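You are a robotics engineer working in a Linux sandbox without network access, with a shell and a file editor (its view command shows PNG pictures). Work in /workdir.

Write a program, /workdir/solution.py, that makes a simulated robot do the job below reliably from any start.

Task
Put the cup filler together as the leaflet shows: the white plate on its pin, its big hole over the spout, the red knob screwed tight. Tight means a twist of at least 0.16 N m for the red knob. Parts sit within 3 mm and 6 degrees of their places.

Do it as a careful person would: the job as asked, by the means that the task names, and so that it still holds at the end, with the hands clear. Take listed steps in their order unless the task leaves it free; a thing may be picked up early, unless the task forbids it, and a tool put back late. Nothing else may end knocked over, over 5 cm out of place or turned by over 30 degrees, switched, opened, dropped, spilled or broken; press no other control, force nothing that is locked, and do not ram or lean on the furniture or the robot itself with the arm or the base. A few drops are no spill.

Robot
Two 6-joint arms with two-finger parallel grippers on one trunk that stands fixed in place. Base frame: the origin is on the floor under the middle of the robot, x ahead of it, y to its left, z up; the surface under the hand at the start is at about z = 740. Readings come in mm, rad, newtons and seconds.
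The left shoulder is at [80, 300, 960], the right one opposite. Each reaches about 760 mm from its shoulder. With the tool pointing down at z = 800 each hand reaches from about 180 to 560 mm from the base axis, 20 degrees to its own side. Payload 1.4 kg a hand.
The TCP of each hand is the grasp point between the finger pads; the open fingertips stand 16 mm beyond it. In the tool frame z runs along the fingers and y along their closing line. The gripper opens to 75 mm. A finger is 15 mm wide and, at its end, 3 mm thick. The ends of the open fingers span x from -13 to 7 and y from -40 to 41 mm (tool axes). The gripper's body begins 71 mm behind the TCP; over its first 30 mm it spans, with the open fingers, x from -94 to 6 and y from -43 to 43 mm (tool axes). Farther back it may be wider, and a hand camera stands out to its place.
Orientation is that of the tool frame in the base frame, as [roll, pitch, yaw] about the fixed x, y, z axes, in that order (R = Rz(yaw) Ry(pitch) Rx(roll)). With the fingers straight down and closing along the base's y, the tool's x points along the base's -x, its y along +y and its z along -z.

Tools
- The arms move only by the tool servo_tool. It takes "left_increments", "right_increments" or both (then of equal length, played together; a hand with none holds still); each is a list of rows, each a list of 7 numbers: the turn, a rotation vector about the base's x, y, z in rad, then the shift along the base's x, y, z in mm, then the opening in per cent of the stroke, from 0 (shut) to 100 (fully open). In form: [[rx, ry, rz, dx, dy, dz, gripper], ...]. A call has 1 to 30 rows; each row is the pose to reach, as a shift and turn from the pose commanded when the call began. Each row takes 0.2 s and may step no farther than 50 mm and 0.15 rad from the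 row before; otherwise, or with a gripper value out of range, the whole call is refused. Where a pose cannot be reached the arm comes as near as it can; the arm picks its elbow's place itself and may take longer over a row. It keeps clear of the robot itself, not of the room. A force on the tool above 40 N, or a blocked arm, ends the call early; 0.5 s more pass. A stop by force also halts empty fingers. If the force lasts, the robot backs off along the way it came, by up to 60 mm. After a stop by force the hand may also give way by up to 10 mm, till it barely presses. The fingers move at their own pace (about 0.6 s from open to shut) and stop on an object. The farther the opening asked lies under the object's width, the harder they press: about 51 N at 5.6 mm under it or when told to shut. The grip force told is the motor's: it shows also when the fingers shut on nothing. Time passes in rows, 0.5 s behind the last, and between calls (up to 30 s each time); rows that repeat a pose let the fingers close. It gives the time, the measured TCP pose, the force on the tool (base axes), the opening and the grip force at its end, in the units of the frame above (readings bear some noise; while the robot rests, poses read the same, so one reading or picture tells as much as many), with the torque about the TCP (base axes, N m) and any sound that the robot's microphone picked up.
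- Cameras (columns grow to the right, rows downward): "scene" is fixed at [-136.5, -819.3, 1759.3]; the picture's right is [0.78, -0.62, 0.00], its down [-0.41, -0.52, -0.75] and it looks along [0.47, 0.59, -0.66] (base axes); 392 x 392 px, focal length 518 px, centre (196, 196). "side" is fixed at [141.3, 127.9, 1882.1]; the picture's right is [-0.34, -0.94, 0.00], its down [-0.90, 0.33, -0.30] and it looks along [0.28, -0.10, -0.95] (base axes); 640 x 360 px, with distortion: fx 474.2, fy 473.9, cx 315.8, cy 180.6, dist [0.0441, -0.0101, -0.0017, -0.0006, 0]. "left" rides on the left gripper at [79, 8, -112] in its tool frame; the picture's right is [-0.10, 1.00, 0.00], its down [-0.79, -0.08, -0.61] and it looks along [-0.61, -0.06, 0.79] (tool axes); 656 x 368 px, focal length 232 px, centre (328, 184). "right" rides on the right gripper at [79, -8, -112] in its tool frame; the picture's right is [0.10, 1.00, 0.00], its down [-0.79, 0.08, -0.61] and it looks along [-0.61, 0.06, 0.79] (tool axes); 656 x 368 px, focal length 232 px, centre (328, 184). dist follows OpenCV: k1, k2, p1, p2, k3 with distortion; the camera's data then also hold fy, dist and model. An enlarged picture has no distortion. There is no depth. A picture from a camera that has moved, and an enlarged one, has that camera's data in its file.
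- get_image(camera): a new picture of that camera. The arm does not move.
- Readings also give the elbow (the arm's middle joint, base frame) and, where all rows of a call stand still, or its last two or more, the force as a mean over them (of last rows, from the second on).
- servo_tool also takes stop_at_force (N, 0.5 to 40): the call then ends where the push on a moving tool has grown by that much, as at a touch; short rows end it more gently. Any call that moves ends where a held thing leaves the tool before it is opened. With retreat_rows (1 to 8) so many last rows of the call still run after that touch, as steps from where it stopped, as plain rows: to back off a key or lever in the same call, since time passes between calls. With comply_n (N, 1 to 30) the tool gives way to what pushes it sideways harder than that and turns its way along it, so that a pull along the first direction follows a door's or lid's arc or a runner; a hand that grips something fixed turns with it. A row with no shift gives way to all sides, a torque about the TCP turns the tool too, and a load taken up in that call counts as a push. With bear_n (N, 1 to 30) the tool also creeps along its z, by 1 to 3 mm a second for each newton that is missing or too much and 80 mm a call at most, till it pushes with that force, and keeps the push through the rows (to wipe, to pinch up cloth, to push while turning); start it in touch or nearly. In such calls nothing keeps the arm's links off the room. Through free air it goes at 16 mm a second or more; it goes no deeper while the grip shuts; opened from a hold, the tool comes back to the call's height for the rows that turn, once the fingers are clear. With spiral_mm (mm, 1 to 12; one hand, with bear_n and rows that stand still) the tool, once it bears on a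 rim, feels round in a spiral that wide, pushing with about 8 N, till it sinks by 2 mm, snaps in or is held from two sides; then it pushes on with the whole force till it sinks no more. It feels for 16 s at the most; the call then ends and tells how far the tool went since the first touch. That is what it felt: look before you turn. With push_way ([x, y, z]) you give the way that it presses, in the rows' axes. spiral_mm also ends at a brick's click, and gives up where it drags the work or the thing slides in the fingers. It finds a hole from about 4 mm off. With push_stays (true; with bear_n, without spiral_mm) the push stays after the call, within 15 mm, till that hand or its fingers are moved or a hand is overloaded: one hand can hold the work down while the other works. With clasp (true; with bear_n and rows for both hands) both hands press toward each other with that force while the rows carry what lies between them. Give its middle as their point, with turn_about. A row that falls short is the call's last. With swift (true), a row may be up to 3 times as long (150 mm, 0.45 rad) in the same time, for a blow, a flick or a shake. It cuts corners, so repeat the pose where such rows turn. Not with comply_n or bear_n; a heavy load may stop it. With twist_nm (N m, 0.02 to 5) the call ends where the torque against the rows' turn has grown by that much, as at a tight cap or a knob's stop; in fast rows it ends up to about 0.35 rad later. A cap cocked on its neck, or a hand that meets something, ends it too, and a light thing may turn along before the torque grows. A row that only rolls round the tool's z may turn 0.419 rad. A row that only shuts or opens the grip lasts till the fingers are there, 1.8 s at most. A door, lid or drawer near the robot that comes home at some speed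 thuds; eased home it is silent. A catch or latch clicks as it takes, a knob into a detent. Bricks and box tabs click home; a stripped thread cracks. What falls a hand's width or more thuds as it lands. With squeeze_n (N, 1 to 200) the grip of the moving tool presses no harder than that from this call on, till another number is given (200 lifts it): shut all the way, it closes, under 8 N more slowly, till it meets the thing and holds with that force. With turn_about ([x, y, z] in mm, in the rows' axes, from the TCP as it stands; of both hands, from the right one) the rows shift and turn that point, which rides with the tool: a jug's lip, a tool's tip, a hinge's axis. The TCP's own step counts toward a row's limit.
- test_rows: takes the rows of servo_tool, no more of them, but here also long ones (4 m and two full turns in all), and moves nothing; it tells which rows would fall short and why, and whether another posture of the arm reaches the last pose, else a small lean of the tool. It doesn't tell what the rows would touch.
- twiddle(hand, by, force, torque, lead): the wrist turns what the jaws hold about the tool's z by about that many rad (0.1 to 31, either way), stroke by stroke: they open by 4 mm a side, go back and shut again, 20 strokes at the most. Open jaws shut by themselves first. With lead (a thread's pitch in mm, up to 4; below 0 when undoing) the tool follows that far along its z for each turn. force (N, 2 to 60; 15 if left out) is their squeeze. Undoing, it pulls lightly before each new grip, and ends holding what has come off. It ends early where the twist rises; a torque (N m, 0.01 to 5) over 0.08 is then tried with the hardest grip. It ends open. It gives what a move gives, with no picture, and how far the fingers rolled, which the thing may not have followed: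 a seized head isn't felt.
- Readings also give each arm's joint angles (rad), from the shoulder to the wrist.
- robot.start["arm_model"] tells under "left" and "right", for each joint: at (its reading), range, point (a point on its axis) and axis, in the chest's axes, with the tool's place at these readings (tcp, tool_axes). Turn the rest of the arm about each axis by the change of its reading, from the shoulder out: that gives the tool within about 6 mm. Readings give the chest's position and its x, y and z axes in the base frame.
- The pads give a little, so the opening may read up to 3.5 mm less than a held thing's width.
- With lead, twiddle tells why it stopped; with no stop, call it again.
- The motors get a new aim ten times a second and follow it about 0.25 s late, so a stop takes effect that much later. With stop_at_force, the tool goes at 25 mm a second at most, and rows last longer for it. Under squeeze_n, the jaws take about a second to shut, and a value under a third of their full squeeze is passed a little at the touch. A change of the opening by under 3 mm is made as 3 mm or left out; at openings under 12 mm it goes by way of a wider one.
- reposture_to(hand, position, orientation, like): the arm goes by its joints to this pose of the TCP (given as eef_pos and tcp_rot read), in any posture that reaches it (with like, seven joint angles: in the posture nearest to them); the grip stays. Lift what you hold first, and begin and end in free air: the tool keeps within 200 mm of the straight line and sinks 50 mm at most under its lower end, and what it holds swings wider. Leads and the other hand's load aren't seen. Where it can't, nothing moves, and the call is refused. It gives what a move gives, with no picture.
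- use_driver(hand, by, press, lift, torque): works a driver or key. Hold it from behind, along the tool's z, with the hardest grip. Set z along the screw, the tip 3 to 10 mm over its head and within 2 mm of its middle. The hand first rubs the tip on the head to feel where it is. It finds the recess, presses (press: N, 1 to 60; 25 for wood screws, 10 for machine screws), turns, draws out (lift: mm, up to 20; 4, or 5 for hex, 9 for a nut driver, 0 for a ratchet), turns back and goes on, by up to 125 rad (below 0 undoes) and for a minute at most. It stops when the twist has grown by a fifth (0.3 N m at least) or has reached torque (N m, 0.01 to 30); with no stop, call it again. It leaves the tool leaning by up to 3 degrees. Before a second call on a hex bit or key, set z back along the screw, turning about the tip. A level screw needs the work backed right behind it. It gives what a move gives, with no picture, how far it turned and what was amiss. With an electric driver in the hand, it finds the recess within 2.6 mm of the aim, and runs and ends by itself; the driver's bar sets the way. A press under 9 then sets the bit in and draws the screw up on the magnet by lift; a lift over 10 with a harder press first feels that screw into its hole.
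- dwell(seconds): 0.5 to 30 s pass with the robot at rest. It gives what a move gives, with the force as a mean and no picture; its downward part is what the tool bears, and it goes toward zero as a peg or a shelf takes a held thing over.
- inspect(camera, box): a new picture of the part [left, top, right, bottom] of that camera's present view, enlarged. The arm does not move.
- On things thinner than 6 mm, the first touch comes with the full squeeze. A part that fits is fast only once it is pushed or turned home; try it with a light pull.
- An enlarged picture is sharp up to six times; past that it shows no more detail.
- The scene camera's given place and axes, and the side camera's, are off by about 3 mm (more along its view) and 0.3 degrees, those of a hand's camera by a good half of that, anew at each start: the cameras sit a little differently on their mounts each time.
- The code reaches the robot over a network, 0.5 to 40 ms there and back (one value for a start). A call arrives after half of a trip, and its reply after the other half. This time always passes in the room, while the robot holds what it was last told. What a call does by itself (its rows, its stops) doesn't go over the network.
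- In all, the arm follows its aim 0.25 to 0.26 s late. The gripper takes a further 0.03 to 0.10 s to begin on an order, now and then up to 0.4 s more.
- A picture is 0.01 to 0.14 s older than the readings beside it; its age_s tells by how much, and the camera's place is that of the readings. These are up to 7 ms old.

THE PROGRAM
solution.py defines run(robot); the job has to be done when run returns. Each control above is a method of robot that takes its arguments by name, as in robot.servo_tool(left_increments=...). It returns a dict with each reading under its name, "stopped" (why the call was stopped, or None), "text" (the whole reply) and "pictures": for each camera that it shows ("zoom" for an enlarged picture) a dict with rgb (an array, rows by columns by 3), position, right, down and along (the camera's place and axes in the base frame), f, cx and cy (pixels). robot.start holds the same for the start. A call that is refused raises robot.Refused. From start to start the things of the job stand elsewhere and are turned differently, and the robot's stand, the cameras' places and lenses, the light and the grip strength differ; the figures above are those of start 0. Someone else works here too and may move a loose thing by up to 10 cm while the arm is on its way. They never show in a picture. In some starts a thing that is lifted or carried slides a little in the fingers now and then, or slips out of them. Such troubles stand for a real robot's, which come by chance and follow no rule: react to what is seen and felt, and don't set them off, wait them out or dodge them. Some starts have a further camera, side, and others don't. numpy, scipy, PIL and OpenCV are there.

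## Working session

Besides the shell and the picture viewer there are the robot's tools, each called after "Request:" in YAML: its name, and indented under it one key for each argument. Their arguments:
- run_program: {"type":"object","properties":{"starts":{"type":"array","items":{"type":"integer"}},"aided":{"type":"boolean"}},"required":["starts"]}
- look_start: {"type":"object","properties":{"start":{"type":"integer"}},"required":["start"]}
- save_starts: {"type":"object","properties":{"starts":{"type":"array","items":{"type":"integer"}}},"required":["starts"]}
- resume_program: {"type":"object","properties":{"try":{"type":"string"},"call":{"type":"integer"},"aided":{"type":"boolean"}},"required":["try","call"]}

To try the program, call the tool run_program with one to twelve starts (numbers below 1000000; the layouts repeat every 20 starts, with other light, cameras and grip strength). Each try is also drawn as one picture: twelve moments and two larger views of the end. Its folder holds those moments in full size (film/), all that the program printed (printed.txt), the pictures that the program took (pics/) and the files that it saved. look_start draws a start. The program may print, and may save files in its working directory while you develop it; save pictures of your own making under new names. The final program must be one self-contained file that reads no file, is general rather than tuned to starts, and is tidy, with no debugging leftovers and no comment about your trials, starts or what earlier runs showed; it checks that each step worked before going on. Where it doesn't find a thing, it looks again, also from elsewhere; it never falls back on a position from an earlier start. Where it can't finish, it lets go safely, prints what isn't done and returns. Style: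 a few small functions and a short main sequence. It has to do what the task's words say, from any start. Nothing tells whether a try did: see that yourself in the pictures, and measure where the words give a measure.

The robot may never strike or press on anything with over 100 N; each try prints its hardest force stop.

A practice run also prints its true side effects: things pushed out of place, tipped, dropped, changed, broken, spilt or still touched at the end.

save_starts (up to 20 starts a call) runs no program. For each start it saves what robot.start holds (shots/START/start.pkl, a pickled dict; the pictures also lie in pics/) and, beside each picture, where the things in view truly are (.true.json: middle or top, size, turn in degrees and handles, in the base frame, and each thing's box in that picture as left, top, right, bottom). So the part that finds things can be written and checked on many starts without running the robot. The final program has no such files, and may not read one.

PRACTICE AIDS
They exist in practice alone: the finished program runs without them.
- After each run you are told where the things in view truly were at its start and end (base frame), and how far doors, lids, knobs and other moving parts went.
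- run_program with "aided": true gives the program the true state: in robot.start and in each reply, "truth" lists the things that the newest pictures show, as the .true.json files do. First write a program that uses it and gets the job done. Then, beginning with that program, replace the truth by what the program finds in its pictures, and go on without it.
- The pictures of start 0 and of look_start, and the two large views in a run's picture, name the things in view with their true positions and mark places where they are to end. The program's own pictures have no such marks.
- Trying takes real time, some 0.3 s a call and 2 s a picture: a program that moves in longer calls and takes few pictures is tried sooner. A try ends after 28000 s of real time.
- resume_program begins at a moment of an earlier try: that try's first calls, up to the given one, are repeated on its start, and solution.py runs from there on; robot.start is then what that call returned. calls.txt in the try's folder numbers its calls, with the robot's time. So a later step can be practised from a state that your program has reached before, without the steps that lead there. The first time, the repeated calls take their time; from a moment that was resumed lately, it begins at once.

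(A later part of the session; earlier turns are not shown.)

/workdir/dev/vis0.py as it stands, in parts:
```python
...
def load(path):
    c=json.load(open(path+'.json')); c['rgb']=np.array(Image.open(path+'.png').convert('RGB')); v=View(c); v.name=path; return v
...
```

```bash
cd /workdir; cat src/a_geometry.py src/b_shapes.py src/c_models.py
```

```text
"""Assemble the cup filler: spout, plate, wheel, four cups, knob, bridge, hopper.

The arms' readings are too coarse for the fits, so every move is steered by the hand
cameras: solid models of the machine and its parts are fitted to the edges in the pictures.
Lengths are in mm, angles in rad, poses are 4 x 4 matrices in the base frame.
"""
import cv2
import numpy as np
from numpy.linalg import inv, norm
from scipy.spatial.transform import Rotation

DEG = np.pi / 180
UP = np.array([0.0, 0.0, 1.0])


class Trouble(Exception):
    """A step did not work out."""


# ---------------------------------------------------------------- poses

def turn(vector):
    return cv2.Rodrigues(np.asarray(vector, float))[0]


def turn_of(R):
    return Rotation.from_matrix(R[:3, :3]).as_rotvec()


def pose(R=np.eye(3), p=(0, 0, 0)):
    T = np.eye(4)
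    T[:3, :3], T[:3, 3] = R, p
    return T


def at(x=0, y=0, z=0, yaw=0):
    return pose(turn([0, 0, yaw]), (x, y, z))


def apply(T, P):
    return np.asarray(P, float) @ T[:3, :3].T + T[:3, 3]


def unit(v):
    return v / np.maximum(norm(v, axis=-1, keepdims=True), 1e-9)


def nudged(T, twist, pivot=None):
    """T turned by twist[:3] about the pivot (its own origin if none) and shifted by twist[3:]."""
    pivot = T[:3, 3] if pivot is None else pivot
    R = turn(twist[:3])
    return pose(R, pivot - R @ pivot + twist[3:]) @ T


def twist_between(A, B):
    """The twist that nudges pose A to pose B."""
    return np.r_[turn_of(B[:3, :3] @ A[:3, :3].T), B[:3, 3] - A[:3, 3]]


def yaw_of(T):
    return np.arctan2(T[1, 0] - T[0, 1], T[0, 0] + T[1, 1])


def tilt_of(T):
    return np.arccos(np.clip(T[2, 2], -1, 1))


def wrap(angle, period=2 * np.pi):
    return (angle + period / 2) % period - period / 2


def tool(p, heading, lean):
    """A tool pose with a level closing line, whose fingers lean from straight down toward the heading."""
    return pose(turn([0, 0, heading]) @ turn([0, -lean, 0]) @ np.diag([-1.0, 1, -1]), p)


# ---------------------------------------------------------------- solid models

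def solid(z0, z1, r0, r1=None, x=0, y=0, hx=0, hy=0, lobes=0, hole=0, rims='bt'):
    """An upright cone, or a box of half sizes hx, hy grown by the radius. rims: which outlines show."""
    return dict(z0=z0, z1=z1, r0=r0, r1=r0 if r1 is None else r1, x=x, y=y, hx=hx, hy=hy,
                lobes=lobes, hole=hole, rims=rims)


def is_box(s):
    return s['hx'] > 0


def rim_points(s, angle, level, corner=None):
    """Points of a solid's lower (level 0) or upper (level 1) outline."""
    corner = np.sign(np.c_[np.cos(angle), np.sin(angle)]) if corner is None else corner
    r = s['r%d' % level] + s['lobes'] * np.cos(8 * angle)
    return np.c_[s['x'] + corner[:, 0] * s['hx'] + r * np.cos(angle),
                 s['y'] + corner[:, 1] * s['hy'] + r * np.sin(angle),
                 np.full(len(angle), s['z%d' % level], float)]


def rim_samples(s, level, step):
    """Evenly spread points of that outline, with their tangents."""
    P, D = [], []
    if not is_box(s):
        n = 4 * int(np.clip(s['r0'] * np.pi / 2 / step, 3, 22))
        angle = (np.arange(n) + 0.5) * 2 * np.pi / n
        P.append(rim_points(s, angle, level))
        D.append(unit(rim_points(s, angle + 1e-4, level) - P[0]))
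    for k, (nx, ny) in enumerate([(1, 0), (0, 1), (-1, 0), (0, -1)]):
        half = s['hy'] if nx else s['hx']
        if half:
            n = int(np.clip(2 * half / step, 3, 36))
            t = (2 * np.arange(n) + 1) / n - 1
            P.append(rim_points(s, np.full(n, k * np.pi / 2), level, np.c_[nx + t * ny, ny + t * nx]))
            D.append(np.tile([-ny, nx, 0.0], (n, 1)))
    return np.vstack(P), np.vstack(D)


class Shape:
    """A union of solids less its holes; tells which edges a camera can see."""

    def __init__(self, solids, step=3.0):
        self.solids, self.step = solids, step
        self.table = {k: np.array([s[k] for s in solids], np.float32) for k in solids[0] if k != 'rims'}
        self.height = float(self.table['z1'].max())
        P, D, upper = [], [], []
        for s in solids:
            found = [rim_samples(s, level, step) + (level,) for level in (0, 1) if 'bt'[level] in s['rims']]
            if is_box(s) and s['rims']:
                found.append(self.uprights(s, (np.arange(4) + 0.5) * np.pi / 2) + (0,))
            for p, d, level in found:
                P.append(p), D.append(d), upper.append(np.full(len(p), level == 1))
        P, D, upper = np.vstack(P), np.vstack(D), np.concatenate(upper)
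        real = self.is_crease(P, D)
        self.P, self.D = P[real], D[real]
        self.tops = P[real & upper], D[real & upper]

    def is_crease(self, P, D):
        a = unit(np.cross(D, np.where(np.abs(D[:, 2:]) < 0.5, UP, [1.0, 0, 0])))
        b = np.cross(D, a)
        inside = sum(self.distance(P + 0.5 * (a * np.cos(t) + b * np.sin(t))) < 0
                     for t in (np.arange(16) + 0.5) * np.pi / 8)
        return inside % 8 != 0

    def uprights(self, s, angle):
        low, high = rim_points(s, angle, 0), rim_points(s, angle, 1)
        n = int(np.clip((s['z1'] - s['z0']) / self.step * 1.3, 1, 30))
        t = (np.arange(n)[:, None] + 0.5) / n
        return (low[:, None] + (high - low)[:, None] * t).reshape(-1, 3), np.repeat(unit(high - low), n, 0)

    def edges(self, eye):
        """The creases, and the sides of the round solids as seen from the eye."""
        P, D = [self.P], [self.D]
        angle = np.arange(97) * np.pi / 48 + 0.01
        for s in self.solids:
            if not (s['hole'] or is_box(s) or s['z1'] - s['z0'] < 2.5):
                low = rim_points(s, angle, 0)
                out = np.cross(rim_points(s, angle + 1e-4, 0) - low, rim_points(s, angle, 1) - low)
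                facing = ((eye - low) * out).sum(1)
                k = np.nonzero(facing[:-1] * facing[1:] < 0)[0]
                p, d = self.uprights(s, angle[k] + np.pi / 48 * facing[k] / (facing[k] - facing[k + 1]))
                P.append(p), D.append(d)
        return np.vstack(P), np.vstack(D)

    def distance(self, P):
        """Rough signed distance of points from the surface."""
        t, P = self.table, P.astype(np.float32)
        dx, dy, z = P[:, :1] - t['x'], P[:, 1:2] - t['y'], P[:, 2:]
        qx, qy = np.abs(dx) - t['hx'], np.abs(dy) - t['hy']
        r = t['r0'] + (t['r1'] - t['r0']) * np.clip((z - t['z0']) / (t['z1'] - t['z0']), 0, 1)
        if t['lobes'].any():
            r = r + t['lobes'] * np.cos(8 * np.arctan2(dy, dx))
        d = np.hypot(np.maximum(qx, 0), np.maximum(qy, 0)) + np.minimum(np.maximum(qx, qy), 0) - r
        d = np.maximum(d, np.maximum(t['z0'] - z, z - t['z1']) - t['hole'])
        hole = t['hole'] > 0
        body = d[:, ~hole].min(1)
        return np.maximum(body, -d[:, hole].min(1)) if hole.any() else body

    def hides(self, P, eye, margin=-0.12):
        """Whether the shape, grown by the margin, stands between each point and the eye."""
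        length, way = norm(eye - P, axis=1), unit(eye - P)
        t, hidden, live = np.full(len(P), 0.8 + 3 * max(margin, 0)), np.zeros(len(P), bool), np.arange(len(P))
        while len(live):
            d = self.distance(P[live] + way[live] * t[live, None]) - margin
            hidden[live[d < 0]] = True
            t[live] += np.maximum(0.9 * d, 0.7 + 0.04 * t[live])
            live = live[(d >= 0) & (t[live] < length[live])]
        return hidden


# The machine's frame: origin on the table under the shaft, x from the spout's ring to the posts.
ARM = 48.0
QUARTERS = [(1, 0), (0, 1), (0, -1), (-1, 0)]
MACHINE = Shape(
    [solid(0, 8, 0, x=-5, hx=79, hy=117.5),
     solid(8, 104.6, 1, x=23, hx=37, hy=48.8),
     solid(104.6, 146.5, 0, hx=6, hy=6),
     solid(146.5, 149.9, 1.7, 0, hx=4.3, hy=4.3, rims='t'),
     solid(149.9, 163, 3.9, rims='t'),
     solid(104.6, 109.7, 2.9, x=20, y=-24),
     solid(109.7, 111.6, 2.9, 1.5, x=20, y=-24, rims='t'),
     solid(60.2, 67.3, 24, x=-ARM),
     solid(60.2, 67.3, 17, x=-ARM, hole=1),
     solid(60.2, 67.3, 0, x=-19, hx=8, hy=8, rims='')]
    + [s for y in (-100, 100) for s in (solid(8, 139.6, 7.95, x=ARM, y=y, rims='t'),
                                        solid(139.6, 161.6, 4.9, x=ARM, y=y, rims=''),
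                                        solid(161.6, 165.5, 4.9, 2.9, x=ARM, y=y, rims='t'))], 4)
```

```bash
cd /workdir; cat src/d_vision.py; cat dev/lib.py dev/kin.py dev/base.py
```

```text
# ---------------------------------------------------------------- fitting models to pictures

class Body:
    """A shape at a pose. doubt: how far off its tilt, yaw, xy and z may be (none: it is not refitted)."""

    def __init__(self, shape, T, doubt=None):
        self.shape, self.T, self.doubt = shape, T, doubt
        self.match = self.seen = 0


def doubt(tilt, yaw, xy, z):
    return np.array([tilt * DEG, tilt * DEG, yaw * DEG, xy, xy, z])


# The gripper's outline in the left hand's picture: column and row when shut, and their change per mm of gap.
FINGERS = [[(325, 149, -0.83, 0.08), (331, 149, -0.83, 0.08), (332, 165, -0.77, 0.08), (326, 275, -0.69, 0.1),
            (260, 275, -1.38, 0.0), (272, 238, -1.12, 0.03), (314, 178, -0.95, 0.08)],
           [(326, 149, 0.85, -0.07), (332, 149, 0.85, -0.07), (344, 176, 1.05, -0.08), (395, 232, 1.3, -0.15),
            (408, 280, 1.65, -0.1), (336, 280, 0.93, 0.0), (326, 170, 0.85, 0.0)],
           [(215, 275, -0.8, -0.05), (330, 260, 0, 0), (400, 256, 0.6, 0), (470, 280, 0.8, -0.1),
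            (484, 370, 0, 0), (205, 370, 0, 0)]]


class View:
    """One picture. Pixel coordinates count from the middle of the first pixel."""

    def __init__(self, picture, hand=None, gap=0.0):
        self.rgb, self.f = picture['rgb'], picture['f']
        self.centre = np.array([picture['cx'], picture['cy']]) - 0.5
        u, _, w = np.linalg.svd(np.c_[picture['right'], picture['down'], picture['along']])
        self.told = pose(u @ w, picture['position'])
        self.size = np.array(self.rgb.shape[1::-1])
        self.smooth = cv2.GaussianBlur(self.rgb.astype(np.float32), (0, 0), 0.7)
        self.free = self.outside_gripper(hand, gap)
        self.fields = {}

    def outside_gripper(self, hand, gap):
        mask = np.zeros(self.rgb.shape[:2], np.uint8)
        zoom = self.f / HAND_F
        for outline in map(np.array, FINGERS if hand else []):
            p = (outline[:, :2] + gap * outline[:, 2:] - HAND_PX / 2) * [1 if hand == 'left' else -1, 1]
            p = [np.round(p * zoom + self.centre).astype(np.int32)]
            cv2.fillPoly(mask, p, 1)
            cv2.polylines(mask, p, True, 1, int(5 * zoom + 4))
        mask[:4], mask[-4:], mask[:, :4], mask[:, -4:] = 1, 1, 1, 1
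        return mask == 0

    def pixels(self, Q):
        """Where points given in the camera's frame appear."""
        return Q[..., :2] / np.maximum(Q[..., 2:], 1) * self.f + self.centre

    def index(self, uv):
        return (np.clip(uv[..., 1] + 0.5, 0, self.size[1] - 1).astype(int),
                np.clip(uv[..., 0] + 0.5, 0, self.size[0] - 1).astype(int))

    def field(self, reach):
        """For 12 directions, how clearly an edge of that direction passes within reach of each pixel."""
        if reach not in self.fields:
            gx, gy = (cv2.Sobel(self.smooth, -1, *d, scale=1 / 8) for d in ((1, 0), (0, 1)))
            xx, xy, yy = (gx * gx).mean(2), (gx * gy).mean(2), (gy * gy).mean(2)
            strength, angle = np.sqrt(xx + yy), 0.5 * np.arctan2(2 * xy, xx - yy)
            strength = np.clip((strength - 1.2) / 6, 0, 1) * strength / (cv2.dilate(strength, np.ones((3, 3))) + 1e-3)
            kernel = cv2.getStructuringElement(cv2.MORPH_ELLIPSE, (2 * (reach // 2) + 1,) * 2)
            F = np.array([cv2.GaussianBlur(cv2.dilate(strength * np.exp(-(wrap(angle - k * np.pi / 12, np.pi) / 0.3) ** 2),
                                                      kernel), (0, 0), 0.4 * reach) for k in range(12)])
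            self.fields[reach] = F - 0.7 * F.mean(0)
        return self.fields[reach]

    def support(self, poses, P, D, reach):
        """How well the edge points agree with the picture for each of many poses in the camera's frame."""
        scores, field = [], self.field(reach)
        for T in np.array_split(poses.astype(np.float32), len(poses) // 2000 + 1):
            R = T[:, :3, :3].transpose(0, 2, 1)
            Q = P.astype(np.float32) @ R + T[:, None, :3, 3]
            uv = self.pixels(Q)
            along = self.pixels(Q + 0.5 * D.astype(np.float32) @ R) - uv
            way = np.round(np.arctan2(along[..., 0], -along[..., 1]) * 12 / np.pi).astype(int) % 12
            row, col = self.index(uv)
            free = self.free[row, col]
            scores.append((field[way, row, col] * free).sum(1) / np.maximum(free.sum(1), 0.6 * len(P)))
        return np.concatenate(scores)

    def steps_across(self, uv, normal, reach):
        """Offsets and strengths of the three clearest steps in colour along each normal."""
        s = np.arange(-reach - 1.5, reach + 1.6, 0.5)
        line = uv[:, None] + normal[:, None] * s[:, None]
        along = (normal[:, ::-1] * [1, -1])[:, None]
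        colour = sum(cv2.remap(self.smooth, (line + k * along).astype(np.float32), None, cv2.INTER_LINEAR,
                               borderMode=cv2.BORDER_REPLICATE) for k in (-1.6, -0.5, 0.5, 1.6)) / 4
        slope = norm(colour[:, 2:] - colour[:, :-2], axis=2) / np.sqrt(3)
        slope = cv2.GaussianBlur(slope, (3, 1), 0)
        a, b, c = slope[:, :-2], slope[:, 1:-1], slope[:, 2:]
        peak = np.where((b > a) & (b >= c) & (b > 2.5), b, 0)
        offset = s[2:-2] + 0.25 * (a - c) / np.minimum(a - 2 * b + c, -1e-6)
        best = np.argsort(-peak, axis=1)[:, :3]
        return np.take_along_axis(offset, best, 1), np.take_along_axis(peak, best, 1)


HAND_F, HAND_PX = 232.5, np.array([656, 368])


class Shot:
    """Pictures from one camera place. T is the camera's pose; its doubt counts about the pivot."""

    def __init__(self, views, T, doubt=None, pivot=None):
        self.views, self.T, self.doubt = views, T, doubt
        self.pivot = T[:3, 3] if pivot is None else pivot


def visible_edges(body, view, camera, others=()):
    """The body's edge points and tangents, in its own frame, that the view should show."""
    eye = apply(inv(body.T), camera[:3, 3])
    P, D = body.shape.edges(eye)
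    Q = apply(inv(camera) @ body.T, P)
    ok = (Q[:, 2] > 20) & view.free[view.index(view.pixels(Q))] & (np.abs((unit(eye - P) * D).sum(1)) < 0.97)
    ok[ok] = ~body.shape.hides(P[ok], eye)
    for other in others:
        if other is not body:
            back = inv(other.T)
            ok[ok] = ~other.shape.hides(apply(back @ body.T, P[ok]), apply(back, camera[:3, 3]), 0.3)
    return P[ok], D[ok]


class Track:
    """The edge points of one body in one view, with the steps in the picture that they may belong to."""

    def __init__(self, body, shot, view, others):
        self.body, self.shot, self.view = body, shot, view
        self.P, self.D = visible_edges(body, view, shot.T, others)

    def search(self, reach):
        T = inv(self.shot.T) @ self.body.T
        self.origin = self.view.pixels(apply(T, self.P))
        along = unit(self.view.pixels(apply(T, self.P + 0.05 * self.D)) - self.origin)
        self.normal = along[:, ::-1] * [-1, 1]
        self.offset, self.peak = self.view.steps_across(self.origin, self.normal, reach + 1)

    def misfit(self, reach):
        """Each point's distance from its step, its weight, its place, and the distance's gradient in space."""
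        X = apply(self.body.T, self.P)
        Q = apply(inv(self.shot.T), X)
        gap = self.offset - ((self.view.pixels(Q) - self.origin) * self.normal).sum(1)[:, None]
        best = np.where(self.peak > 0, (gap / reach) ** 2 - 0.15 * np.log1p(self.peak), 1e9).argmin(1)[:, None]
        gap, peak = np.take_along_axis(gap, best, 1)[:, 0], np.take_along_axis(self.peak, best, 1)[:, 0]
        weight = np.minimum(peak / 8, 1) * np.maximum(0, 1 - (gap / reach) ** 2) ** 2
        slope = np.c_[self.normal, -(self.normal * Q[:, :2]).sum(1) / Q[:, 2]] * self.view.f / Q[:, 2:]
        return gap, weight, X, slope @ self.shot.T[:3, :3].T


def refine(shots, bodies, others=(), reaches=(6, 4, 2.5, 1.6, 1.2), priors=None):
    """Move all cameras and bodies that are in doubt until the bodies' edges lie on the pictures' edges."""
    free = [t for t in shots + bodies if t.doubt is not None]
    slot = {id(t): slice(6 * i, 6 * i + 6) for i, t in enumerate(free)}
    priors = {id(t): (priors or {}).get(id(t), t.T) for t in free}
    pivots = {id(t): apply(inv(t.T), t.pivot) if t in shots else np.zeros(3) for t in free}
    for stage, reach in enumerate(reaches):
        if stage in (0, len(reaches) - 2):
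            tracks = [Track(b, s, v, [*bodies, *others]) for s in shots for v in s.views for b in bodies]
            tracks = [t for t in tracks if len(t.P)]
        for track in tracks:
            track.search(reach)
        for _ in range(3):
            H, g = np.zeros((6 * len(free),) * 2), np.zeros(6 * len(free))
            for t in free:
                k, lever = slot[id(t)], at(*pivots[id(t)])
                H[k, k] += np.diag(t.doubt ** -2.0)
                g[k] += twist_between(t.T @ lever, priors[id(t)] @ lever) / t.doubt ** 2
            for track in tracks:
                gap, weight, X, slope = track.misfit(reach)
                J = np.zeros((len(gap), len(g)))
                for t, sign in ((track.body, 1), (track.shot, -1)):
                    if t.doubt is not None:
                        J[:, slot[id(t)]] = sign * np.c_[np.cross(X - apply(t.T, pivots[id(t)]), slope), slope]
                weight = weight / (0.6 * reach) ** 2
                H += J.T @ (J * weight[:, None])
                g += J.T @ (weight * gap)
            step = np.linalg.solve(H, g) if free else g
            for t in free:
                t.T = nudged(t.T, step[slot[id(t)]], apply(t.T, pivots[id(t)]))
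    for t in shots + bodies:
        weights = [k.misfit(1.6)[1] for k in tracks if t in (k.body, k.shot)]
        t.seen = sum(map(len, weights))
        t.match = sum(w.sum() for w in weights) / max(t.seen, 1)
        t.pivot = apply(t.T, pivots[id(t)]) if t in shots and t in free else getattr(t, 'pivot', None)
    return inv(H) if free else None


def scatter(T, doubt, pivot, count):
    """Poses spread at random round T."""
    twists = RANDOM.normal(size=(count, 6)) * doubt
    twists[0] = 0
    moves = np.tile(np.eye(4), (count, 1, 1))
    moves[:, :3, :3] = Rotation.from_rotvec(twists[:, :3]).as_matrix()
    moves[:, :3, 3] = pivot - moves[:, :3, :3] @ pivot + twists[:, 3:]
    return moves @ T


RANDOM = np.random.default_rng(0)


def thinned(P, D, count):
    k = np.linspace(0, len(P) - 1, min(count, len(P))).astype(int)
    return P[k], D[k]


def best_of(thing, starts, shot, bodies, others, reaches=(6, 4, 2.5, 1.6)):
    """Refine the pose of a shot or body alone from several starts and keep the one that matches best."""
    fixed = {t: t.doubt for t in [shot] + bodies if t is not thing}
    prior, pivot, results = thing.T, apply(inv(shot.T), shot.pivot), []
    for t in fixed:
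        t.doubt = None
    for T in starts:
        thing.T = T
        shot.pivot = apply(shot.T, pivot)
        refine([shot], bodies, others, reaches, {id(thing): prior})
        results.append((thing.match * thing.seen / (thing.seen + 30), thing.match, thing.seen, thing.T))
    _, thing.match, thing.seen, thing.T = max(results, key=lambda r: r[0])
    shot.pivot = apply(shot.T, pivot)
    for t, value in fixed.items():
        t.doubt = value
    return thing.match


def likeliest(view, poses, P, D, reach, keep):
    """Indices of the best supported poses (in the camera's frame) that differ visibly from each other."""
    order = np.argsort(-view.support(poses, P, D, reach))[:200]
    uv = view.pixels(P[::4] @ poses[order, :3, :3].transpose(0, 2, 1) + poses[order, None, :3, 3])
    chosen = []
    for i in range(len(order)):
        if len(chosen) < keep and all(norm(uv[i] - uv[j], axis=1).mean() > reach for j in chosen):
            chosen.append(i)
    return order[chosen]


def locate_camera(shot, body, others=(), count=12000):
    """Search the whole of the shot's doubt for the camera pose that shows the body as it is."""
    view = shot.views[0]
    P, D = thinned(*visible_edges(body, view, shot.T, others), 140)
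    if len(P) < 20:
        return 0.0
    cameras = scatter(shot.T, shot.doubt, shot.pivot, count)
    best = likeliest(view, inv(cameras) @ body.T, P, D, 6, 4)
    return best_of(shot, cameras[best], shot, [body], others, (8, 6, 4, 2.5, 1.6))


def locate_body(shot, body, others=(), count=6000):
    """Search the whole of the body's doubt for the pose in which the shot shows it."""
    view = shot.views[0]
    P, D = thinned(*visible_edges(body, view, shot.T, others), 140)
    if len(P) < 20:
        body.match = 0.0
        return 0.0
    poses = scatter(body.T, body.doubt, apply(body.T, [0, 0, body.shape.height / 2]), count)
    best = likeliest(view, inv(shot.T) @ poses, P, D, 6, 4)
    return best_of(body, poses[best], shot, [body], others, (8, 6, 4, 2.5, 1.6))


import glob,pickle,json,time,sys
for f in sorted(glob.glob('/workdir/src/[a-d]_*.py')): exec(compile(open(f).read(),f,'exec'))
from PIL import Image
np.set_printoptions(precision=2,suppress=True,linewidth=170)
def overlay(shot,view,bodies,others=(),scale=1,text=''):
    im=cv2.resize(view.rgb,None,fx=scale,fy=scale,interpolation=cv2.INTER_CUBIC)
    c,_=cv2.findContours((~view.free).astype(np.uint8),cv2.RETR_LIST,cv2.CHAIN_APPROX_SIMPLE)
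    cv2.polylines(im,[(k*scale).astype(np.int32) for k in c],True,(255,255,0),1)
    for b in bodies:
        t=Track(b,shot,view,[*bodies,*others])
        if not len(t.P): continue
        t.search(2); g,w,_,_=t.misfit(1.6)
        for p,k in zip(t.origin,w): cv2.circle(im,tuple(((p+.5)*scale*8-4).astype(int)),8,(0,255,0) if k>.3 else(255,0,255),-1,cv2.LINE_AA,3)
    cv2.putText(im,text,(5,14),0,.45,(255,0,0),1,cv2.LINE_AA)
    return im
def grid(ims,out='/workdir/pics/m.png',n=3):
    h=max(i.shape[0] for i in ims);w=max(i.shape[1] for i in ims)
    W=np.zeros((h*((len(ims)+n-1)//n),w*n,3),np.uint8)
    for i,m in enumerate(ims): W[i//n*h:i//n*h+m.shape[0],i%n*w:i%n*w+m.shape[1]]=m
    Image.fromarray(W).save(out)
def readpose(o,h): return pose(Rotation.from_euler('xyz',o[h+'_tcp_rot']).as_matrix(),o[h+'_eef_pos'])
import numpy as np, pickle
from scipy.spatial.transform import Rotation as Rot
from scipy.optimize import least_squares
S=pickle.load(open('/workdir/shots/0/start.pkl','rb'))
def rv(v): return Rot.from_rotvec(v).as_matrix()
def fk(m,q,full=False):
    R=np.eye(3); t=np.zeros(3); pts=[];axs=[]
    for i in range(7):
        a=np.array(m['axis'][i]); p=np.array(m['point'][i])
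        pts.append(R@p+t+[0,0,960]); axs.append(R@a)
        if i==2: continue
        r=rv(a/np.linalg.norm(a)*(q[i]-m['at'][i]))
        t=R@(p-r@p)+t; R=R@r
    P=R@np.array(m['tcp'])+t+[0,0,960]; O=R@np.array(m['tool_axes']).T
    return (P,O,np.array(pts),np.array(axs)) if full else (P,O)
def tool(head,lean):
    return rv([0,0,head])@rv([0,-lean,0])@np.diag([-1.,1,-1])
J=[0,1,3,4,5,6]
def ik(m,P,O,q0=None):
    q=np.array(m['at'] if q0 is None else q0,float); lo,hi=np.array(m['range']).T
    for it in range(60):
        p,o,pts,axs=fk(m,q,True)
        e=np.r_[P-p,200*Rot.from_matrix(O@o.T).as_rotvec()]
        if np.linalg.norm(e)<0.05: break
        A=np.array([np.r_[np.cross(axs[i],p-pts[i]),200*axs[i]] for i in J]).T
        d=np.linalg.solve(A.T@A+25*np.eye(6),A.T@e); d*=min(1,0.3/np.abs(d).max())
        q[J]+=d; q=np.clip(q,lo,hi)
    return q,np.linalg.norm(e)
if __name__=='__main__':
    for hand,P in [('left',[540,50,870]),('right',[540,50,870]),('right',[700,-360,830]),('right',[668,-191,765]),('left',[683,285,765])]:
        m=S['arm_model'][hand]; print(hand,P)
        for lean in range(-40,70,10):
            s=''
            for head in range(-180,181,15):
                q,e=ik(m,np.array(P,float),tool(np.radians(head),np.radians(lean)))
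                s+=f'{q[3]:5.1f}' if e<1 else '    .'
            print(f'{lean:4d}',s)
        print('    ',''.join(f'{h:5d}' for h in range(-180,181,15)))
import numpy as np, pickle, time
from scipy.spatial.transform import Rotation as Rot
def rv(v): return Rot.from_rotvec(v).as_matrix()
def tool(head,lean):
    return rv([0,0,np.radians(head)])@rv([0,-np.radians(lean),0])@np.diag([-1.,1,-1])
LOG=[]
class Arm:
    def __init__(s,robot,hand):
        s.r=robot; s.h=hand; s.last=robot.start
        s.P,s.R=s.read(); s.g=100
    def read(s):
        return np.array(s.last[s.h+'_eef_pos'],float),Rot.from_euler('xyz',s.last[s.h+'_tcp_rot']).as_matrix()
    def move(s,P=None,R=None,g=None,step=35,turn=0.12,hold=1,**kw):
        P=s.P if P is None else np.array(P,float); R=s.R if R is None else R; s.g=s.g if g is None else g
        d=P-s.P; w=Rot.from_matrix(R@s.R.T).as_rotvec()
        n=max(1,int(np.ceil(max(np.linalg.norm(d)/step,np.linalg.norm(w)/turn))))
        rows=[[*(w*k/n),*(d*k/n),s.g] for k in list(range(1,n+1))+[n]*hold]
        s.last=s.r.servo_tool(**{s.h+'_increments':[[float(x) for x in r] for r in rows]},**kw)
        s.P,s.R=P,R
        p,r=s.read()
        print(s.h,'cmd',P.round(1),'err',(p-P).round(1),np.degrees(Rot.from_matrix(r@R.T).as_rotvec()).round(2),'F',s.last[s.h+'_wrist_force'],'gap',s.last[s.h+'_finger_gap'],s.last['stopped'],list(s.last.get('pictures',{})),'t',s.last['time'])
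        return s.last
def proj(c,P):
    d=np.array(P,float)-c['position']; z=d@c['along']
    return np.array([c['cx']+c['f']*(d@c['right'])/z,c['cy']+c['f']*(d@c['down'])/z]),z
def zoom(robot,cam,c,P,rad):
    uv,z=proj(c,P); r=c['f']*rad/z
    h,w=c['rgb'].shape[:2]
    rx=r*w/h
    box=[max(0,uv[0]-rx),max(0,uv[1]-r),min(w,uv[0]+rx),min(h,uv[1]+r)]
    o=robot.inspect(camera=cam,box=[int(x) for x in box]); return o
def view(arm,P,head,lean,dist,rad,off=20):
    R=tool(head,lean); a=np.radians(off)
    cam=np.array(P,float)-dist*(R@[-np.sin(a),0,np.cos(a)])
    tcp=cam-R@[79,0,-112]
    arm.move(tcp,R,hold=3)
    o=arm.r.get_image(camera=arm.h); c=o['pictures'][arm.h]
    LOG.append(o)
    LOG.append(zoom(arm.r,arm.h,c,P,rad))
```

```bash
cd /workdir; cat dev/models0.py dev/t1.py dev/t2.py dev/t5.py; cat solution.py; cat dev/mont.py; python3 -c "
import pickle
print(pickle.load(open('dev/parts.pkl','rb')))
S=pickle.load(open('shots/0/start.pkl','rb'))
print(S.keys()); print(S['arm_model'])
"; cat shots/0/pics/000_side.true.json
```

```text
from vis0 import *
FIX=dict(px0=-83,px1=74,py=117,pz=6,bx0=-12,bx1=63,by=49,bz=100,sq=5.8,sz=146,sz2=149,sq2=4.2,st_r=3.9,st_z=162,pinx=21,piny=-24,pinr=2.8,pinz=105,pinz2=107,pinr2=1.5,
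 qx=49,qy=100,qr=7.5,qz=160,tr=4.8,tz=180,tz2=186,tr2=3,rx=-49,rz0=48,rz1=56,rr=24,ri=17.5,bo0=-69,bo1=18,boy=104.5)
def fixture(p):
    g=type('o',(),p)
    S=[solid(0,g.pz,.5,x=(g.px0+g.px1)/2,hx=(g.px1-g.px0)/2-.5,hy=g.py-.5),
       solid(g.pz,g.bz,1,x=(g.bx0+g.bx1)/2,hx=(g.bx1-g.bx0)/2-1,hy=g.by-1),
       solid(g.bz,g.sz,0,hx=g.sq,hy=g.sq),
       solid(g.sz,g.sz2,g.sq-g.sq2,0,hx=g.sq2,hy=g.sq2,rims='t'),
       solid(g.sz2,g.st_z,g.st_r,rims='t'),
       solid(g.bz,g.pinz,g.pinr,x=g.pinx,y=g.piny),solid(g.pinz,g.pinz2,g.pinr,g.pinr2,x=g.pinx,y=g.piny,rims='t'),
       solid(g.rz0,g.rz1,g.rr,x=g.rx),solid(g.rz0,g.rz1,g.ri,x=g.rx,hole=1),
       solid(g.rz0,g.rz1,0,x=-19,hx=8,hy=8,rims='')]
    for y in(-g.qy,g.qy):
        S+=[solid(g.pz,g.qz,g.qr,x=g.qx,y=y,rims='t'),solid(g.qz,g.tz,g.tr,x=g.qx,y=y,rims=''),solid(g.tz,g.tz2,g.tr,g.tr2,x=g.qx,y=y,rims='t')]
    return Model(S)
def O(p): return type('o',(),p)
PARTS={}
def part(**p):
    def f(b): PARTS[b.__name__]=(b,p); return b
    return f
@part(r=15,lob=1,h=20,c=1.2,cr=1.2,ri=3.9)
def knob(p):
    g=O(p); return Model([solid(0,g.h-g.c,g.r,lobes=g.lob),solid(g.h-g.c,g.h,g.r,g.r-g.cr,lobes=g.lob,rims='t'),solid(0,g.h,g.ri,hole=1)],2.5)
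@part(rn=16,zn=15,rs=20,zc=32,r=25.5,h=57,ri=22.5,rb=13)
def spout(p):
    g=O(p); return Model([solid(0,g.zn,g.rn,rims='b'),solid(g.zn,g.zc,g.rs,g.r,rims='b'),solid(g.zc,g.h,g.r),solid(g.zc,g.h,g.ri,hole=1,rims='t'),solid(g.zn,g.zc,g.rb,g.ri,hole=1,rims=''),solid(0,g.zn,g.rb,hole=1,rims='b')],3)
@part(rn=19.5,zn=22,r=23,h=37,ri=16)
def cup(p):
    g=O(p); return Model([solid(0,g.zn,g.rn,rims='b'),solid(g.zn,g.h,g.r),solid(0,g.h,g.ri,hole=1)],3)
@part(r=76,t=6,rh=15,h=22,ri=9,bx=-48,br=19,px=20,py=-24,pr=3.6)
def plate(p):
    g=O(p); return Model([solid(0,g.t,g.r),solid(g.t,g.h,g.rh),solid(0,g.h,g.ri,hole=1),solid(0,g.t,g.br,x=g.bx,hole=1),solid(0,g.t,g.pr,x=g.px,y=g.py,hole=1)],3)
@part(r=76,t=6,rh=15,h=22,sq=6.5,bx=48,br=20.5)
def wheel(p):
    g=O(p); return Model([solid(0,g.t,g.r),solid(g.t,g.h,g.rh),solid(0,g.h,0,hx=g.sq,hy=g.sq,hole=1)]+[solid(0,g.t,g.br,x=g.bx*x,y=g.bx*y,hole=1) for x,y in[(1,0),(0,1),(-1,0),(0,-1)]],3)
@part(r=28,ri=21,z0=14,h=24,w=11.5,y=100,rh=5.8)
def bridge(p):
    g=O(p); return Model([solid(g.z0,g.h,g.r),solid(g.z0,g.h,g.w,hy=g.y),solid(g.z0,g.h,g.ri,hole=1)]+[s for y in(-g.y,g.y) for s in(solid(0,g.z0,g.w,y=y,rims='b'),solid(0,g.h,g.rh,y=y,hole=1))],3)
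@part(rn=20,zn=12,rf=26,zf=17,rc=22,zc=62,r=48,h=92,ri=45.5)
def hopper(p):
    g=O(p); return Model([solid(0,g.zn,g.rn,rims='b'),solid(g.zn,g.zf,g.rf),solid(g.zf,g.zc,g.rc,g.r,rims=''),solid(g.zc,g.h,g.r),solid(g.zc,g.h,g.ri,hole=1,rims='t'),solid(g.zf,g.zc,g.rc-3,g.ri,hole=1,rims='')],3)
from lib import *
out={}
for s in (0,1):
    L=pickle.load(open(f'../runs/005_start{s}/log.pkl','rb'))
    v=View(L[0]['pictures']['zoom']); M=Body(MACHINE,at(540,42,740),doubt(.3,5,15,3)); sh=Shot([v],v.told)
    print(locate_body(sh,M,count=20000),M.T[:3,3],turn_of(M.T)/DEG); M.doubt=None; M.T=at(*M.T[:2,3],740,yaw_of(M.T))
    S=pickle.load(open(f'../shots/{s}/start.pkl','rb'))
    ims=[];rows=[];E=None
    for o in L[1:]:
        h=o['hand']; pic=list(o['pictures'].values())[0]; v=View(pic,h,75)
        z='zoom' in o['pictures']
        rd=v.told@inv(View(S['pictures'][h]).told)@readpose(S,h); t=time.time()
        if E is None or E[0]!=h: sh=Shot([v],v.told,doubt(7,4,5,5),rd[:3,3]); n=60000
        else: sh=Shot([v],rd@E[1]@inv(rd)@v.told,doubt(3,2,6,6),rd[:3,3]); n=20000
        locate_camera(sh,M,count=n); refine([sh],[M],reaches=(2.5,1.6,1.2))
        tr=sh.T@inv(v.told)@rd; e=twist_between(rd,tr)
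        if sh.match>.5: E=(h,inv(rd)@tr)
        rows.append((h,rd,tr,None,sh.match,o['cmd']))
        print(h[0],rd[:3,3],f'{sh.match:.2f}',e[3:],'w',e[:3]/DEG,'tool',rd[:3,:3].T@e[:3]/DEG,f'{time.time()-t:.1f}')
        ims.append(overlay(sh,v,[M]))
    out[s]=rows
    if s==0: grid([ims[i] for i in(0,3,9,14,15,36)])
pickle.dump(out,open('err.pkl','wb'))
from lib import *
import kin
from scipy.optimize import least_squares
D=pickle.load(open('err.pkl','rb'))
for s in D:
  for h in('left','right'):
    m=kin.S['arm_model'][h]
    R=[r for r in D[s] if r[0]==h and r[4]>.5][:16]
    A=[];b=[]
    for _,rd,tr,_,_,_ in R:
        q,e=kin.ik(m,rd[:3,3],rd[:3,:3]); p,o,pts,axs=kin.fk(m,q,True)
        J=np.array([np.r_[axs[i],np.cross(axs[i],p-pts[i])] for i in kin.J]).T
        Tm=np.zeros((6,6)); Tm[:3,:3]=o; Tm[3:,3:]=o
        W=np.eye(6); W[3:,:3]=np.cross(np.eye(3),p-pts[0]).T
        com=pts[6]+o[:,2]*50
        tau=np.array([np.cross(com-pts[i],[0,0,-1])@axs[i] for i in kin.J])/300
        A.append((J,Tm,W,J*tau,J*(q-m['at'])[kin.J])); b.append(twist_between(rd,tr))
    w=np.tile([200,200,200,1,1,1],len(b)); b=np.concatenate(b)
    for name,use in [('tool',[1]),('joint',[0]),('joint+tool',[0,1]),('j+t+base',[0,1,2]),('j+t+b+grav',[0,1,2,3]),('j+t+b+gain',[0,1,2,4])]:
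        X=np.vstack([np.hstack([a[k] for k in use]) for a in A])
        sig=np.concatenate([[np.full(6,.08),np.r_[[.03]*3,[4]*3],np.r_[[.01]*3,[4]*3],np.full(6,.03),np.full(6,.02)][k] for k in use])
        x=np.linalg.solve((X*w[:,None]).T@(X*w[:,None])+np.diag(sig**-2.),(X*w[:,None]).T@(b*w))
        r=(b-X@x).reshape(-1,6)
        print(s,h,len(R),name,'rms',r[:,:3].std()/DEG//.01*.01,r[:,3:].std().round(2),'joint',x[:6]/DEG if use[0]==0 else '', x[6:12]*[57,57,57,1,1,1] if len(use)==2 else '')
from lib import *
import kin
from scipy.optimize import least_squares
D=pickle.load(open('err.pkl','rb'))
for s in D:
  for h in('left','right'):
    m=kin.S['arm_model'][h]
    R=[r for r in D[s] if r[0]==h and r[4]>.55][:16]
    Q=[kin.ik(m,r[1][:3,3],r[1][:3,:3])[0] for r in R]
    def pred(x,i):
        T=np.eye(4); x=x.reshape(-1,6)
        for k,j in enumerate(kin.J):
            p=np.array(m['point'][j])+[0,0,960]
            T=T@nudged(np.eye(4),x[k],p)@nudged(np.eye(4),np.r_[unit(np.array(m['axis'][j]))*(Q[i][j]-m['at'][j]),0,0,0],p)
        return T@nudged(pose(np.array(m['tool_axes']).T,np.array(m['tcp'])+[0,0,960]),x[6])
    for name,sig in [('dh',np.tile([.05]*3+[10]*3,7))]:
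        f=lambda y:np.r_[np.concatenate([twist_between(pred(y*sig,i),R[i][2])*[200,200,200,1,1,1] for i in range(len(R))]),y]
        o=least_squares(f,np.zeros(42),max_nfev=6); r=o.fun[:-42].reshape(-1,6); x=(o.x*sig).reshape(-1,6)
        print(s,h[0],f'{name:6}',f'{r[:,:3].std()/200/DEG:.2f} {r[:,3:].std():.2f}')
        if s==0: print((x*[57,57,57,1,1,1]).round(1).tolist())
        if s==0 and h=='right': print(np.c_[np.array(Q)[:,kin.J],r/[3.5,3.5,3.5,1,1,1]])
import numpy as np, pickle, time
from scipy.spatial.transform import Rotation as Rot
def rv(v): return Rot.from_rotvec(v).as_matrix()
def tool(head,lean):
    return rv([0,0,np.radians(head)])@rv([0,-np.radians(lean),0])@np.diag([-1.,1,-1])
LOG=[]
class Arm:
    def __init__(s,robot,hand):
        s.r=robot; s.h=hand; s.last=robot.start
        s.P,s.R=s.read(); s.g=100
    def read(s):
        return np.array(s.last[s.h+'_eef_pos'],float),Rot.from_euler('xyz',s.last[s.h+'_tcp_rot']).as_matrix()
    def move(s,P=None,R=None,g=None,step=35,turn=0.12,hold=1,**kw):
        P=s.P if P is None else np.array(P,float); R=s.R if R is None else R; s.g=s.g if g is None else g
        d=P-s.P; w=Rot.from_matrix(R@s.R.T).as_rotvec()
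        n=max(1,int(np.ceil(max(np.linalg.norm(d)/step,np.linalg.norm(w)/turn))))
        rows=[[*(w*k/n),*(d*k/n),s.g] for k in list(range(1,n+1))+[n]*hold]
        s.last=s.r.servo_tool(**{s.h+'_increments':[[float(x) for x in r] for r in rows]},**kw)
        s.P,s.R=P,R
        p,r=s.read()
        print(s.h,'cmd',P.round(1),'err',(p-P).round(1),np.degrees(Rot.from_matrix(r@R.T).as_rotvec()).round(2),'F',s.last[s.h+'_wrist_force'],'gap',s.last[s.h+'_finger_gap'],s.last['stopped'],list(s.last.get('pictures',{})),'t',s.last['time'])
        return s.last
def proj(c,P):
    d=np.array(P,float)-c['position']; z=d@c['along']
    return np.array([c['cx']+c['f']*(d@c['right'])/z,c['cy']+c['f']*(d@c['down'])/z]),z
def zoom(robot,cam,c,P,rad):
    uv,z=proj(c,P); r=c['f']*rad/z
    h,w=c['rgb'].shape[:2]
    rx=r*w/h
    box=[max(0,uv[0]-rx),max(0,uv[1]-r),min(w,uv[0]+rx),min(h,uv[1]+r)]
    o=robot.inspect(camera=cam,box=[int(x) for x in box]); return o
def view(arm,P,head,lean,dist,rad,off=20):
    R=tool(head,lean); a=np.radians(off)
    cam=np.array(P,float)-dist*(R@[-np.sin(a),0,np.cos(a)])
    tcp=cam-R@[79,0,-112]
    arm.move(tcp,R,hold=3)
    o=arm.r.get_image(camera=arm.h); c=o['pictures'][arm.h]
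    LOG.append(o)
    LOG.append(zoom(arm.r,arm.h,c,P,rad))
def run(robot):
    L=Arm(robot,'left'); R=Arm(robot,'right')
    def snap(a,z=True):
        o=robot.get_image(camera=a.h); o['cmd']=(a.P,a.R); o['hand']=a.h; LOG.append(o)
    def zs(a):
        o=robot.inspect(camera=a.h,box=[164,60,492,244]); o['cmd']=(a.P,a.R); o['hand']=a.h; LOG.append(o)
    o=robot.inspect(camera='side',box=[220,95,360,220]); o['hand']='side'; LOG.append(o)
    for a,s in((L,1),(R,-1)):
        for P,h,l in [([350,250,950],-30,0),([300,300,860],-40,10),([430,300,860],-50,20),([520,290,860],-70,35),([400,170,930],-40,10),([330,60,900],0,0),([400,60,900],-10,30),([400,100,860],-25,40),([470,80,930],-25,30),([470,80,930],-55,35),([470,80,930],0,35),([470,60,930],-25,45),([420,200,900],-10,25),([420,300,900],0,15),([500,330,860],-10,25)]:
            a.move([P[0],P[1]*s,P[2]],tool(h*s,l+(8 if s<0 and P[0]>450 else 0)),hold=3); snap(a)
        a.move([420,150*s,920],tool(-25*s,35),hold=3)
        a.move([440,42+50*s,880],tool(-25*s,38),hold=3); zs(a)
        for d in [(1,0,0),(1,0,0),(1,0,0),(-1,0,0),(-1,0,0),(-1,0,0),(0,1,0),(0,1,0),(0,1,0),(0,-1,0),(0,-1,0),(0,-1,0),(0,0,-1),(0,0,-1),(0,0,-1),(0,0,1),(0,0,1),(0,0,1),(0,0,-15),(0,0,15),(0,0,0)]:
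            a.move(a.P+np.array(d)*.7,hold=2); zs(a)
        a.move([330,400*s,950],tool(0,0))
    pickle.dump(LOG,open('log.pkl','wb'))
import sys
from PIL import Image, ImageDraw
def mont(files,out,n=2,scale=1.0):
    ims=[Image.open(f).convert('RGB') for f in files]
    w=max(i.size[0] for i in ims); h=max(i.size[1] for i in ims)
    W=Image.new('RGB',(w*n,h*((len(ims)+n-1)//n)))
    for i,m in enumerate(ims):
        ImageDraw.Draw(m).text((3,3),files[i].split('/')[-1],fill=(255,0,0)); W.paste(m,((i%n)*w,(i//n)*h))
    if scale!=1: W=W.resize((int(W.size[0]*scale),int(W.size[1]*scale)),Image.LANCZOS)
    W.save(out)
if __name__=='__main__':
    mont(sys.argv[3:],'/workdir/pics/m.png',int(sys.argv[1]),float(sys.argv[2]))
{'knob': {'r': np.float64(16.31736970102335), 'lob': np.float64(0.691706002934607), 'h': 20, 'c': np.float64(1.176065690697226), 'cr': np.float64(-0.1370761771018418), 'ri': np.float64(4.6373043091695365)}, 'spout': {'rn': np.float64(15.605000352700161), 'zn': np.float64(19.26988442756293), 'rs': np.float64(20.86125406407548), 'zc': np.float64(31.553864411015468), 'r': np.float64(25.185308448062756), 'h': 57, 'ri': np.float64(22.043560822093532), 'rb': np.float64(12.995478052263424)}, 'plate': {'r': 76, 't': np.float64(5.866669065552177), 'rh': np.float64(15.980478718734387), 'h': np.float64(21.75472370124359), 'ri': np.float64(9.233244980763807), 'bx': np.float64(-47.8859848340504), 'br': np.float64(17.88557770917925), 'px': np.float64(19.95540926286101), 'py': np.float64(-23.98750595695977), 'pr': np.float64(3.382738275523845)}, 'bridge': {'r': np.float64(27.932686727658034), 'ri': np.float64(21.230349273407068), 'z0': np.float64(13.970756746815274), 'h': np.float64(23.765355037048682), 'w': np.float64(10.954708341730973), 'y': 100, 'rh': np.float64(5.302234032960407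)}, 'cup': {'rn': np.float64(19.84483081299399), 'zn': np.float64(21.428965806681127), 'r': 23, 'h': np.float64(37.044335063700956), 'ri': np.float64(16.052232544737688)}, 'wheel': {'r': 76, 't': np.float64(5.899663405187211), 'rh': np.float64(15.001205848356362), 'h': np.float64(21.48881725588704), 'sq': np.float64(6.198392995230911), 'bx': np.float64(47.93708616702778), 'br': np.float64(20.20729079488517)}, 'hopper': {'rn': np.float64(19.92378220804373), 'zn': np.float64(11.816310338177823), 'rf': np.float64(26.22467417142332), 'zf': np.float64(17.500581597362096), 'rc': np.float64(21.658369667289655), 'zc': np.float64(62.0), 'r': np.float64(48.477592276760824), 'h': 92, 'ri': np.float64(44.979013608053585)}}
dict_keys(['stopped', 'text', 'time', 'left_eef_pos', 'left_tcp_rot', 'left_wrist_force', 'left_wrist_torque', 'left_finger_gap', 'left_gripper_force', 'left_joint angles', 'left_elbow', 'right_eef_pos', 'right_tcp_rot', 'right_wrist_force', 'right_wrist_torque', 'right_finger_gap', 'right_gripper_force', 'right_joint angles', 'right_elbow', 'chest position', 'chest axes', 'pictures', 'arm_model'])
{'left': {'at': [-0.00017, 0.47333, 0.0, 1.61949, 1.04423, 1.57499, -0.00175], 'range': [[-2.58309, 3.01942], [-1.53589, 2.05949], [0.0, 0.0], [0.03491, 3.05433], [-1.53589, 1.53589], [0.03491, 3.10669], [-2.05949, 2.05949]], 'point': [[60.0, 300.0, -40.9], [80.0, 300.0, 0.0], [80.0, 300.0, 0.0], [200.3, 300.0, 235.0], [442.6, 300.0, 164.8], [482.5, 300.1, 91.0], [443.1, 300.2, 55.5]], 'axis': [[0.0, 0.0, -1.0], [-0.0002, 1.0, 0.0], [0.0, 0.0, 0.0], [-0.0002, 1.0, 0.0], [-0.0002, 1.0, 0.0], [1.0, 0.0002, 0.0046], [-0.0046, -0.0041, 1.0]], 'slides': [False, False, False, False, False, False, False], 'tcp': [399.7, 300.8, -75.7], 'tool_axes': [[-1.0, 0.0016, -0.0046], [0.0016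, 1.0, 0.0041], [0.0046, 0.0041, -1.0]]}, 'right': {'at': [-0.00105, 0.47176, 0.0, 1.62036, 1.04144, 1.57376, -0.00262], 'range': [[-2.58309, 3.01942], [-1.53589, 2.05949], [0.0, 0.0], [0.03491, 3.05433], [-1.53589, 1.53589], [0.03491, 3.10669], [-2.05949, 2.05949]], 'point': [[60.0, -300.0, -40.9], [80.0, -300.0, 0.0], [80.0, -300.0, 0.0], [200.0, -300.1, 235.2], [442.3, -300.4, 165.2], [482.4, -300.5, 91.5], [443.2, -300.5, 55.9]], 'axis': [[0.0, 0.0, 1.0], [0.0011, 1.0, 0.0], [0.0, 0.0, 0.0], [0.0011, 1.0, 0.0], [0.0011, 1.0, 0.0], [-1.0, 0.0011, -0.0079], [0.0079, -0.0029, -1.0]], 'slides': [False, False, False, False, False, False, False], 'tcp': [400.2, -301.0, -75.5], 'tool_axes': [[-1.0, -0.0016, -0.0079], [-0.0016, 1.0, -0.0029], [0.0079, -0.0029, -1.0]]}}
{"time_s": 0.0, "things": [{"name": "orange spout", "centre": [453.0, 249.0, 768.0], "size": [51.0, 51.0, 57.0], "yaw": -100.0, "tilt": 0, "foot_top_z": [740.0, 797.0], "box": [215, 205, 232, 229]}, {"name": "white slide plate", "centre": [600.0, 279.0, 751.0], "size": [152.0, 152.0, 22.0], "yaw": -81.0, "tilt": 0, "foot_top_z": [740.0, 762.0], "box": [172, 144, 227, 195]}, {"name": "cup wheel", "centre": [559.0, -193.0, 751.0], "size": [152.0, 152.0, 22.0], "yaw": -91.0, "tilt": 0, "foot_top_z": [740.0, 762.0], "box": [345, 99, 404, 154]}, {"name": "blue dosing cup", "centre": [426.0, -93.0, 758.0], "size": [46.0, 46.0, 37.0], "yaw": -121.0, "tilt": 0, "foot_top_z": [740.0, 777.0], "box": [349, 173, 369, 193]}, {"name": "blue dosing cup", "centre": [433.0, -192.0, 758.0], "size": [46.0, 46.0, 37.0], "yaw": -78.0, "tilt": 0, "foot_top_z": [740.0, 777.0], "box": [386, 157, 405, 177]}, {"name": "blue dosing cup", "centre": [413.0, -316.0, 758.0], "size": [46.0, 46.0, 37.0], "yaw": -74.0, "tilt": 0, "foot_top_z":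 [740.0, 777.0], "box": [434, 148, 454, 168]}, {"name": "blue dosing cup", "centre": [503.0, -333.0, 758.0], "size": [46.0, 46.0, 37.0], "yaw": -113.0, "tilt": 0, "foot_top_z": [740.0, 777.0], "box": [426, 119, 444, 132]}, {"name": "black bridge", "centre": [549.0, 451.0, 752.0], "size": [223.0, 56.0, 24.0], "yaw": 18.0, "tilt": 0, "foot_top_z": [740.0, 764.0], "box": [104, 176, 138, 231]}, {"name": "steel hopper", "centre": [614.0, -349.0, 786.0], "size": [97.0, 95.0, 92.0], "yaw": -81.0, "tilt": 0, "foot_top_z": [740.0, 832.0], "box": [407, 56, 447, 98]}, {"name": "red knob", "centre": [353.0, 178.0, 750.0], "size": [32.0, 32.0, 20.0], "yaw": -96.0, "tilt": 0, "foot_top_z": [740.0, 760.0], "box": [257, 241, 272, 256]}, {"name": "blue clamp frame", "centre": [555.0, -540.0, 758.0], "size": [208.0, 42.0, 5.0], "yaw": -90.0, "tilt": 0, "foot_top_z": [756.0, 761.0], "box": [474, 65, 538, 100]}, {"name": "thumb nut", "centre": [455.0, -580.0, 746.0], "size": [28.0, 28.0, 12.0], "yaw": -90.0, "tilt": 0, "foot_top_z": [740.0, 752.0]}, {"name": "frame rest", "centre": [555.0, -540.0, 748.0], "size": [160.0, 60.0, 16.0], "yaw": -90.0, "tilt": 0, "foot_top_z": [740.0, 756.0], "box": [474, 68, 518, 105]}]}
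```

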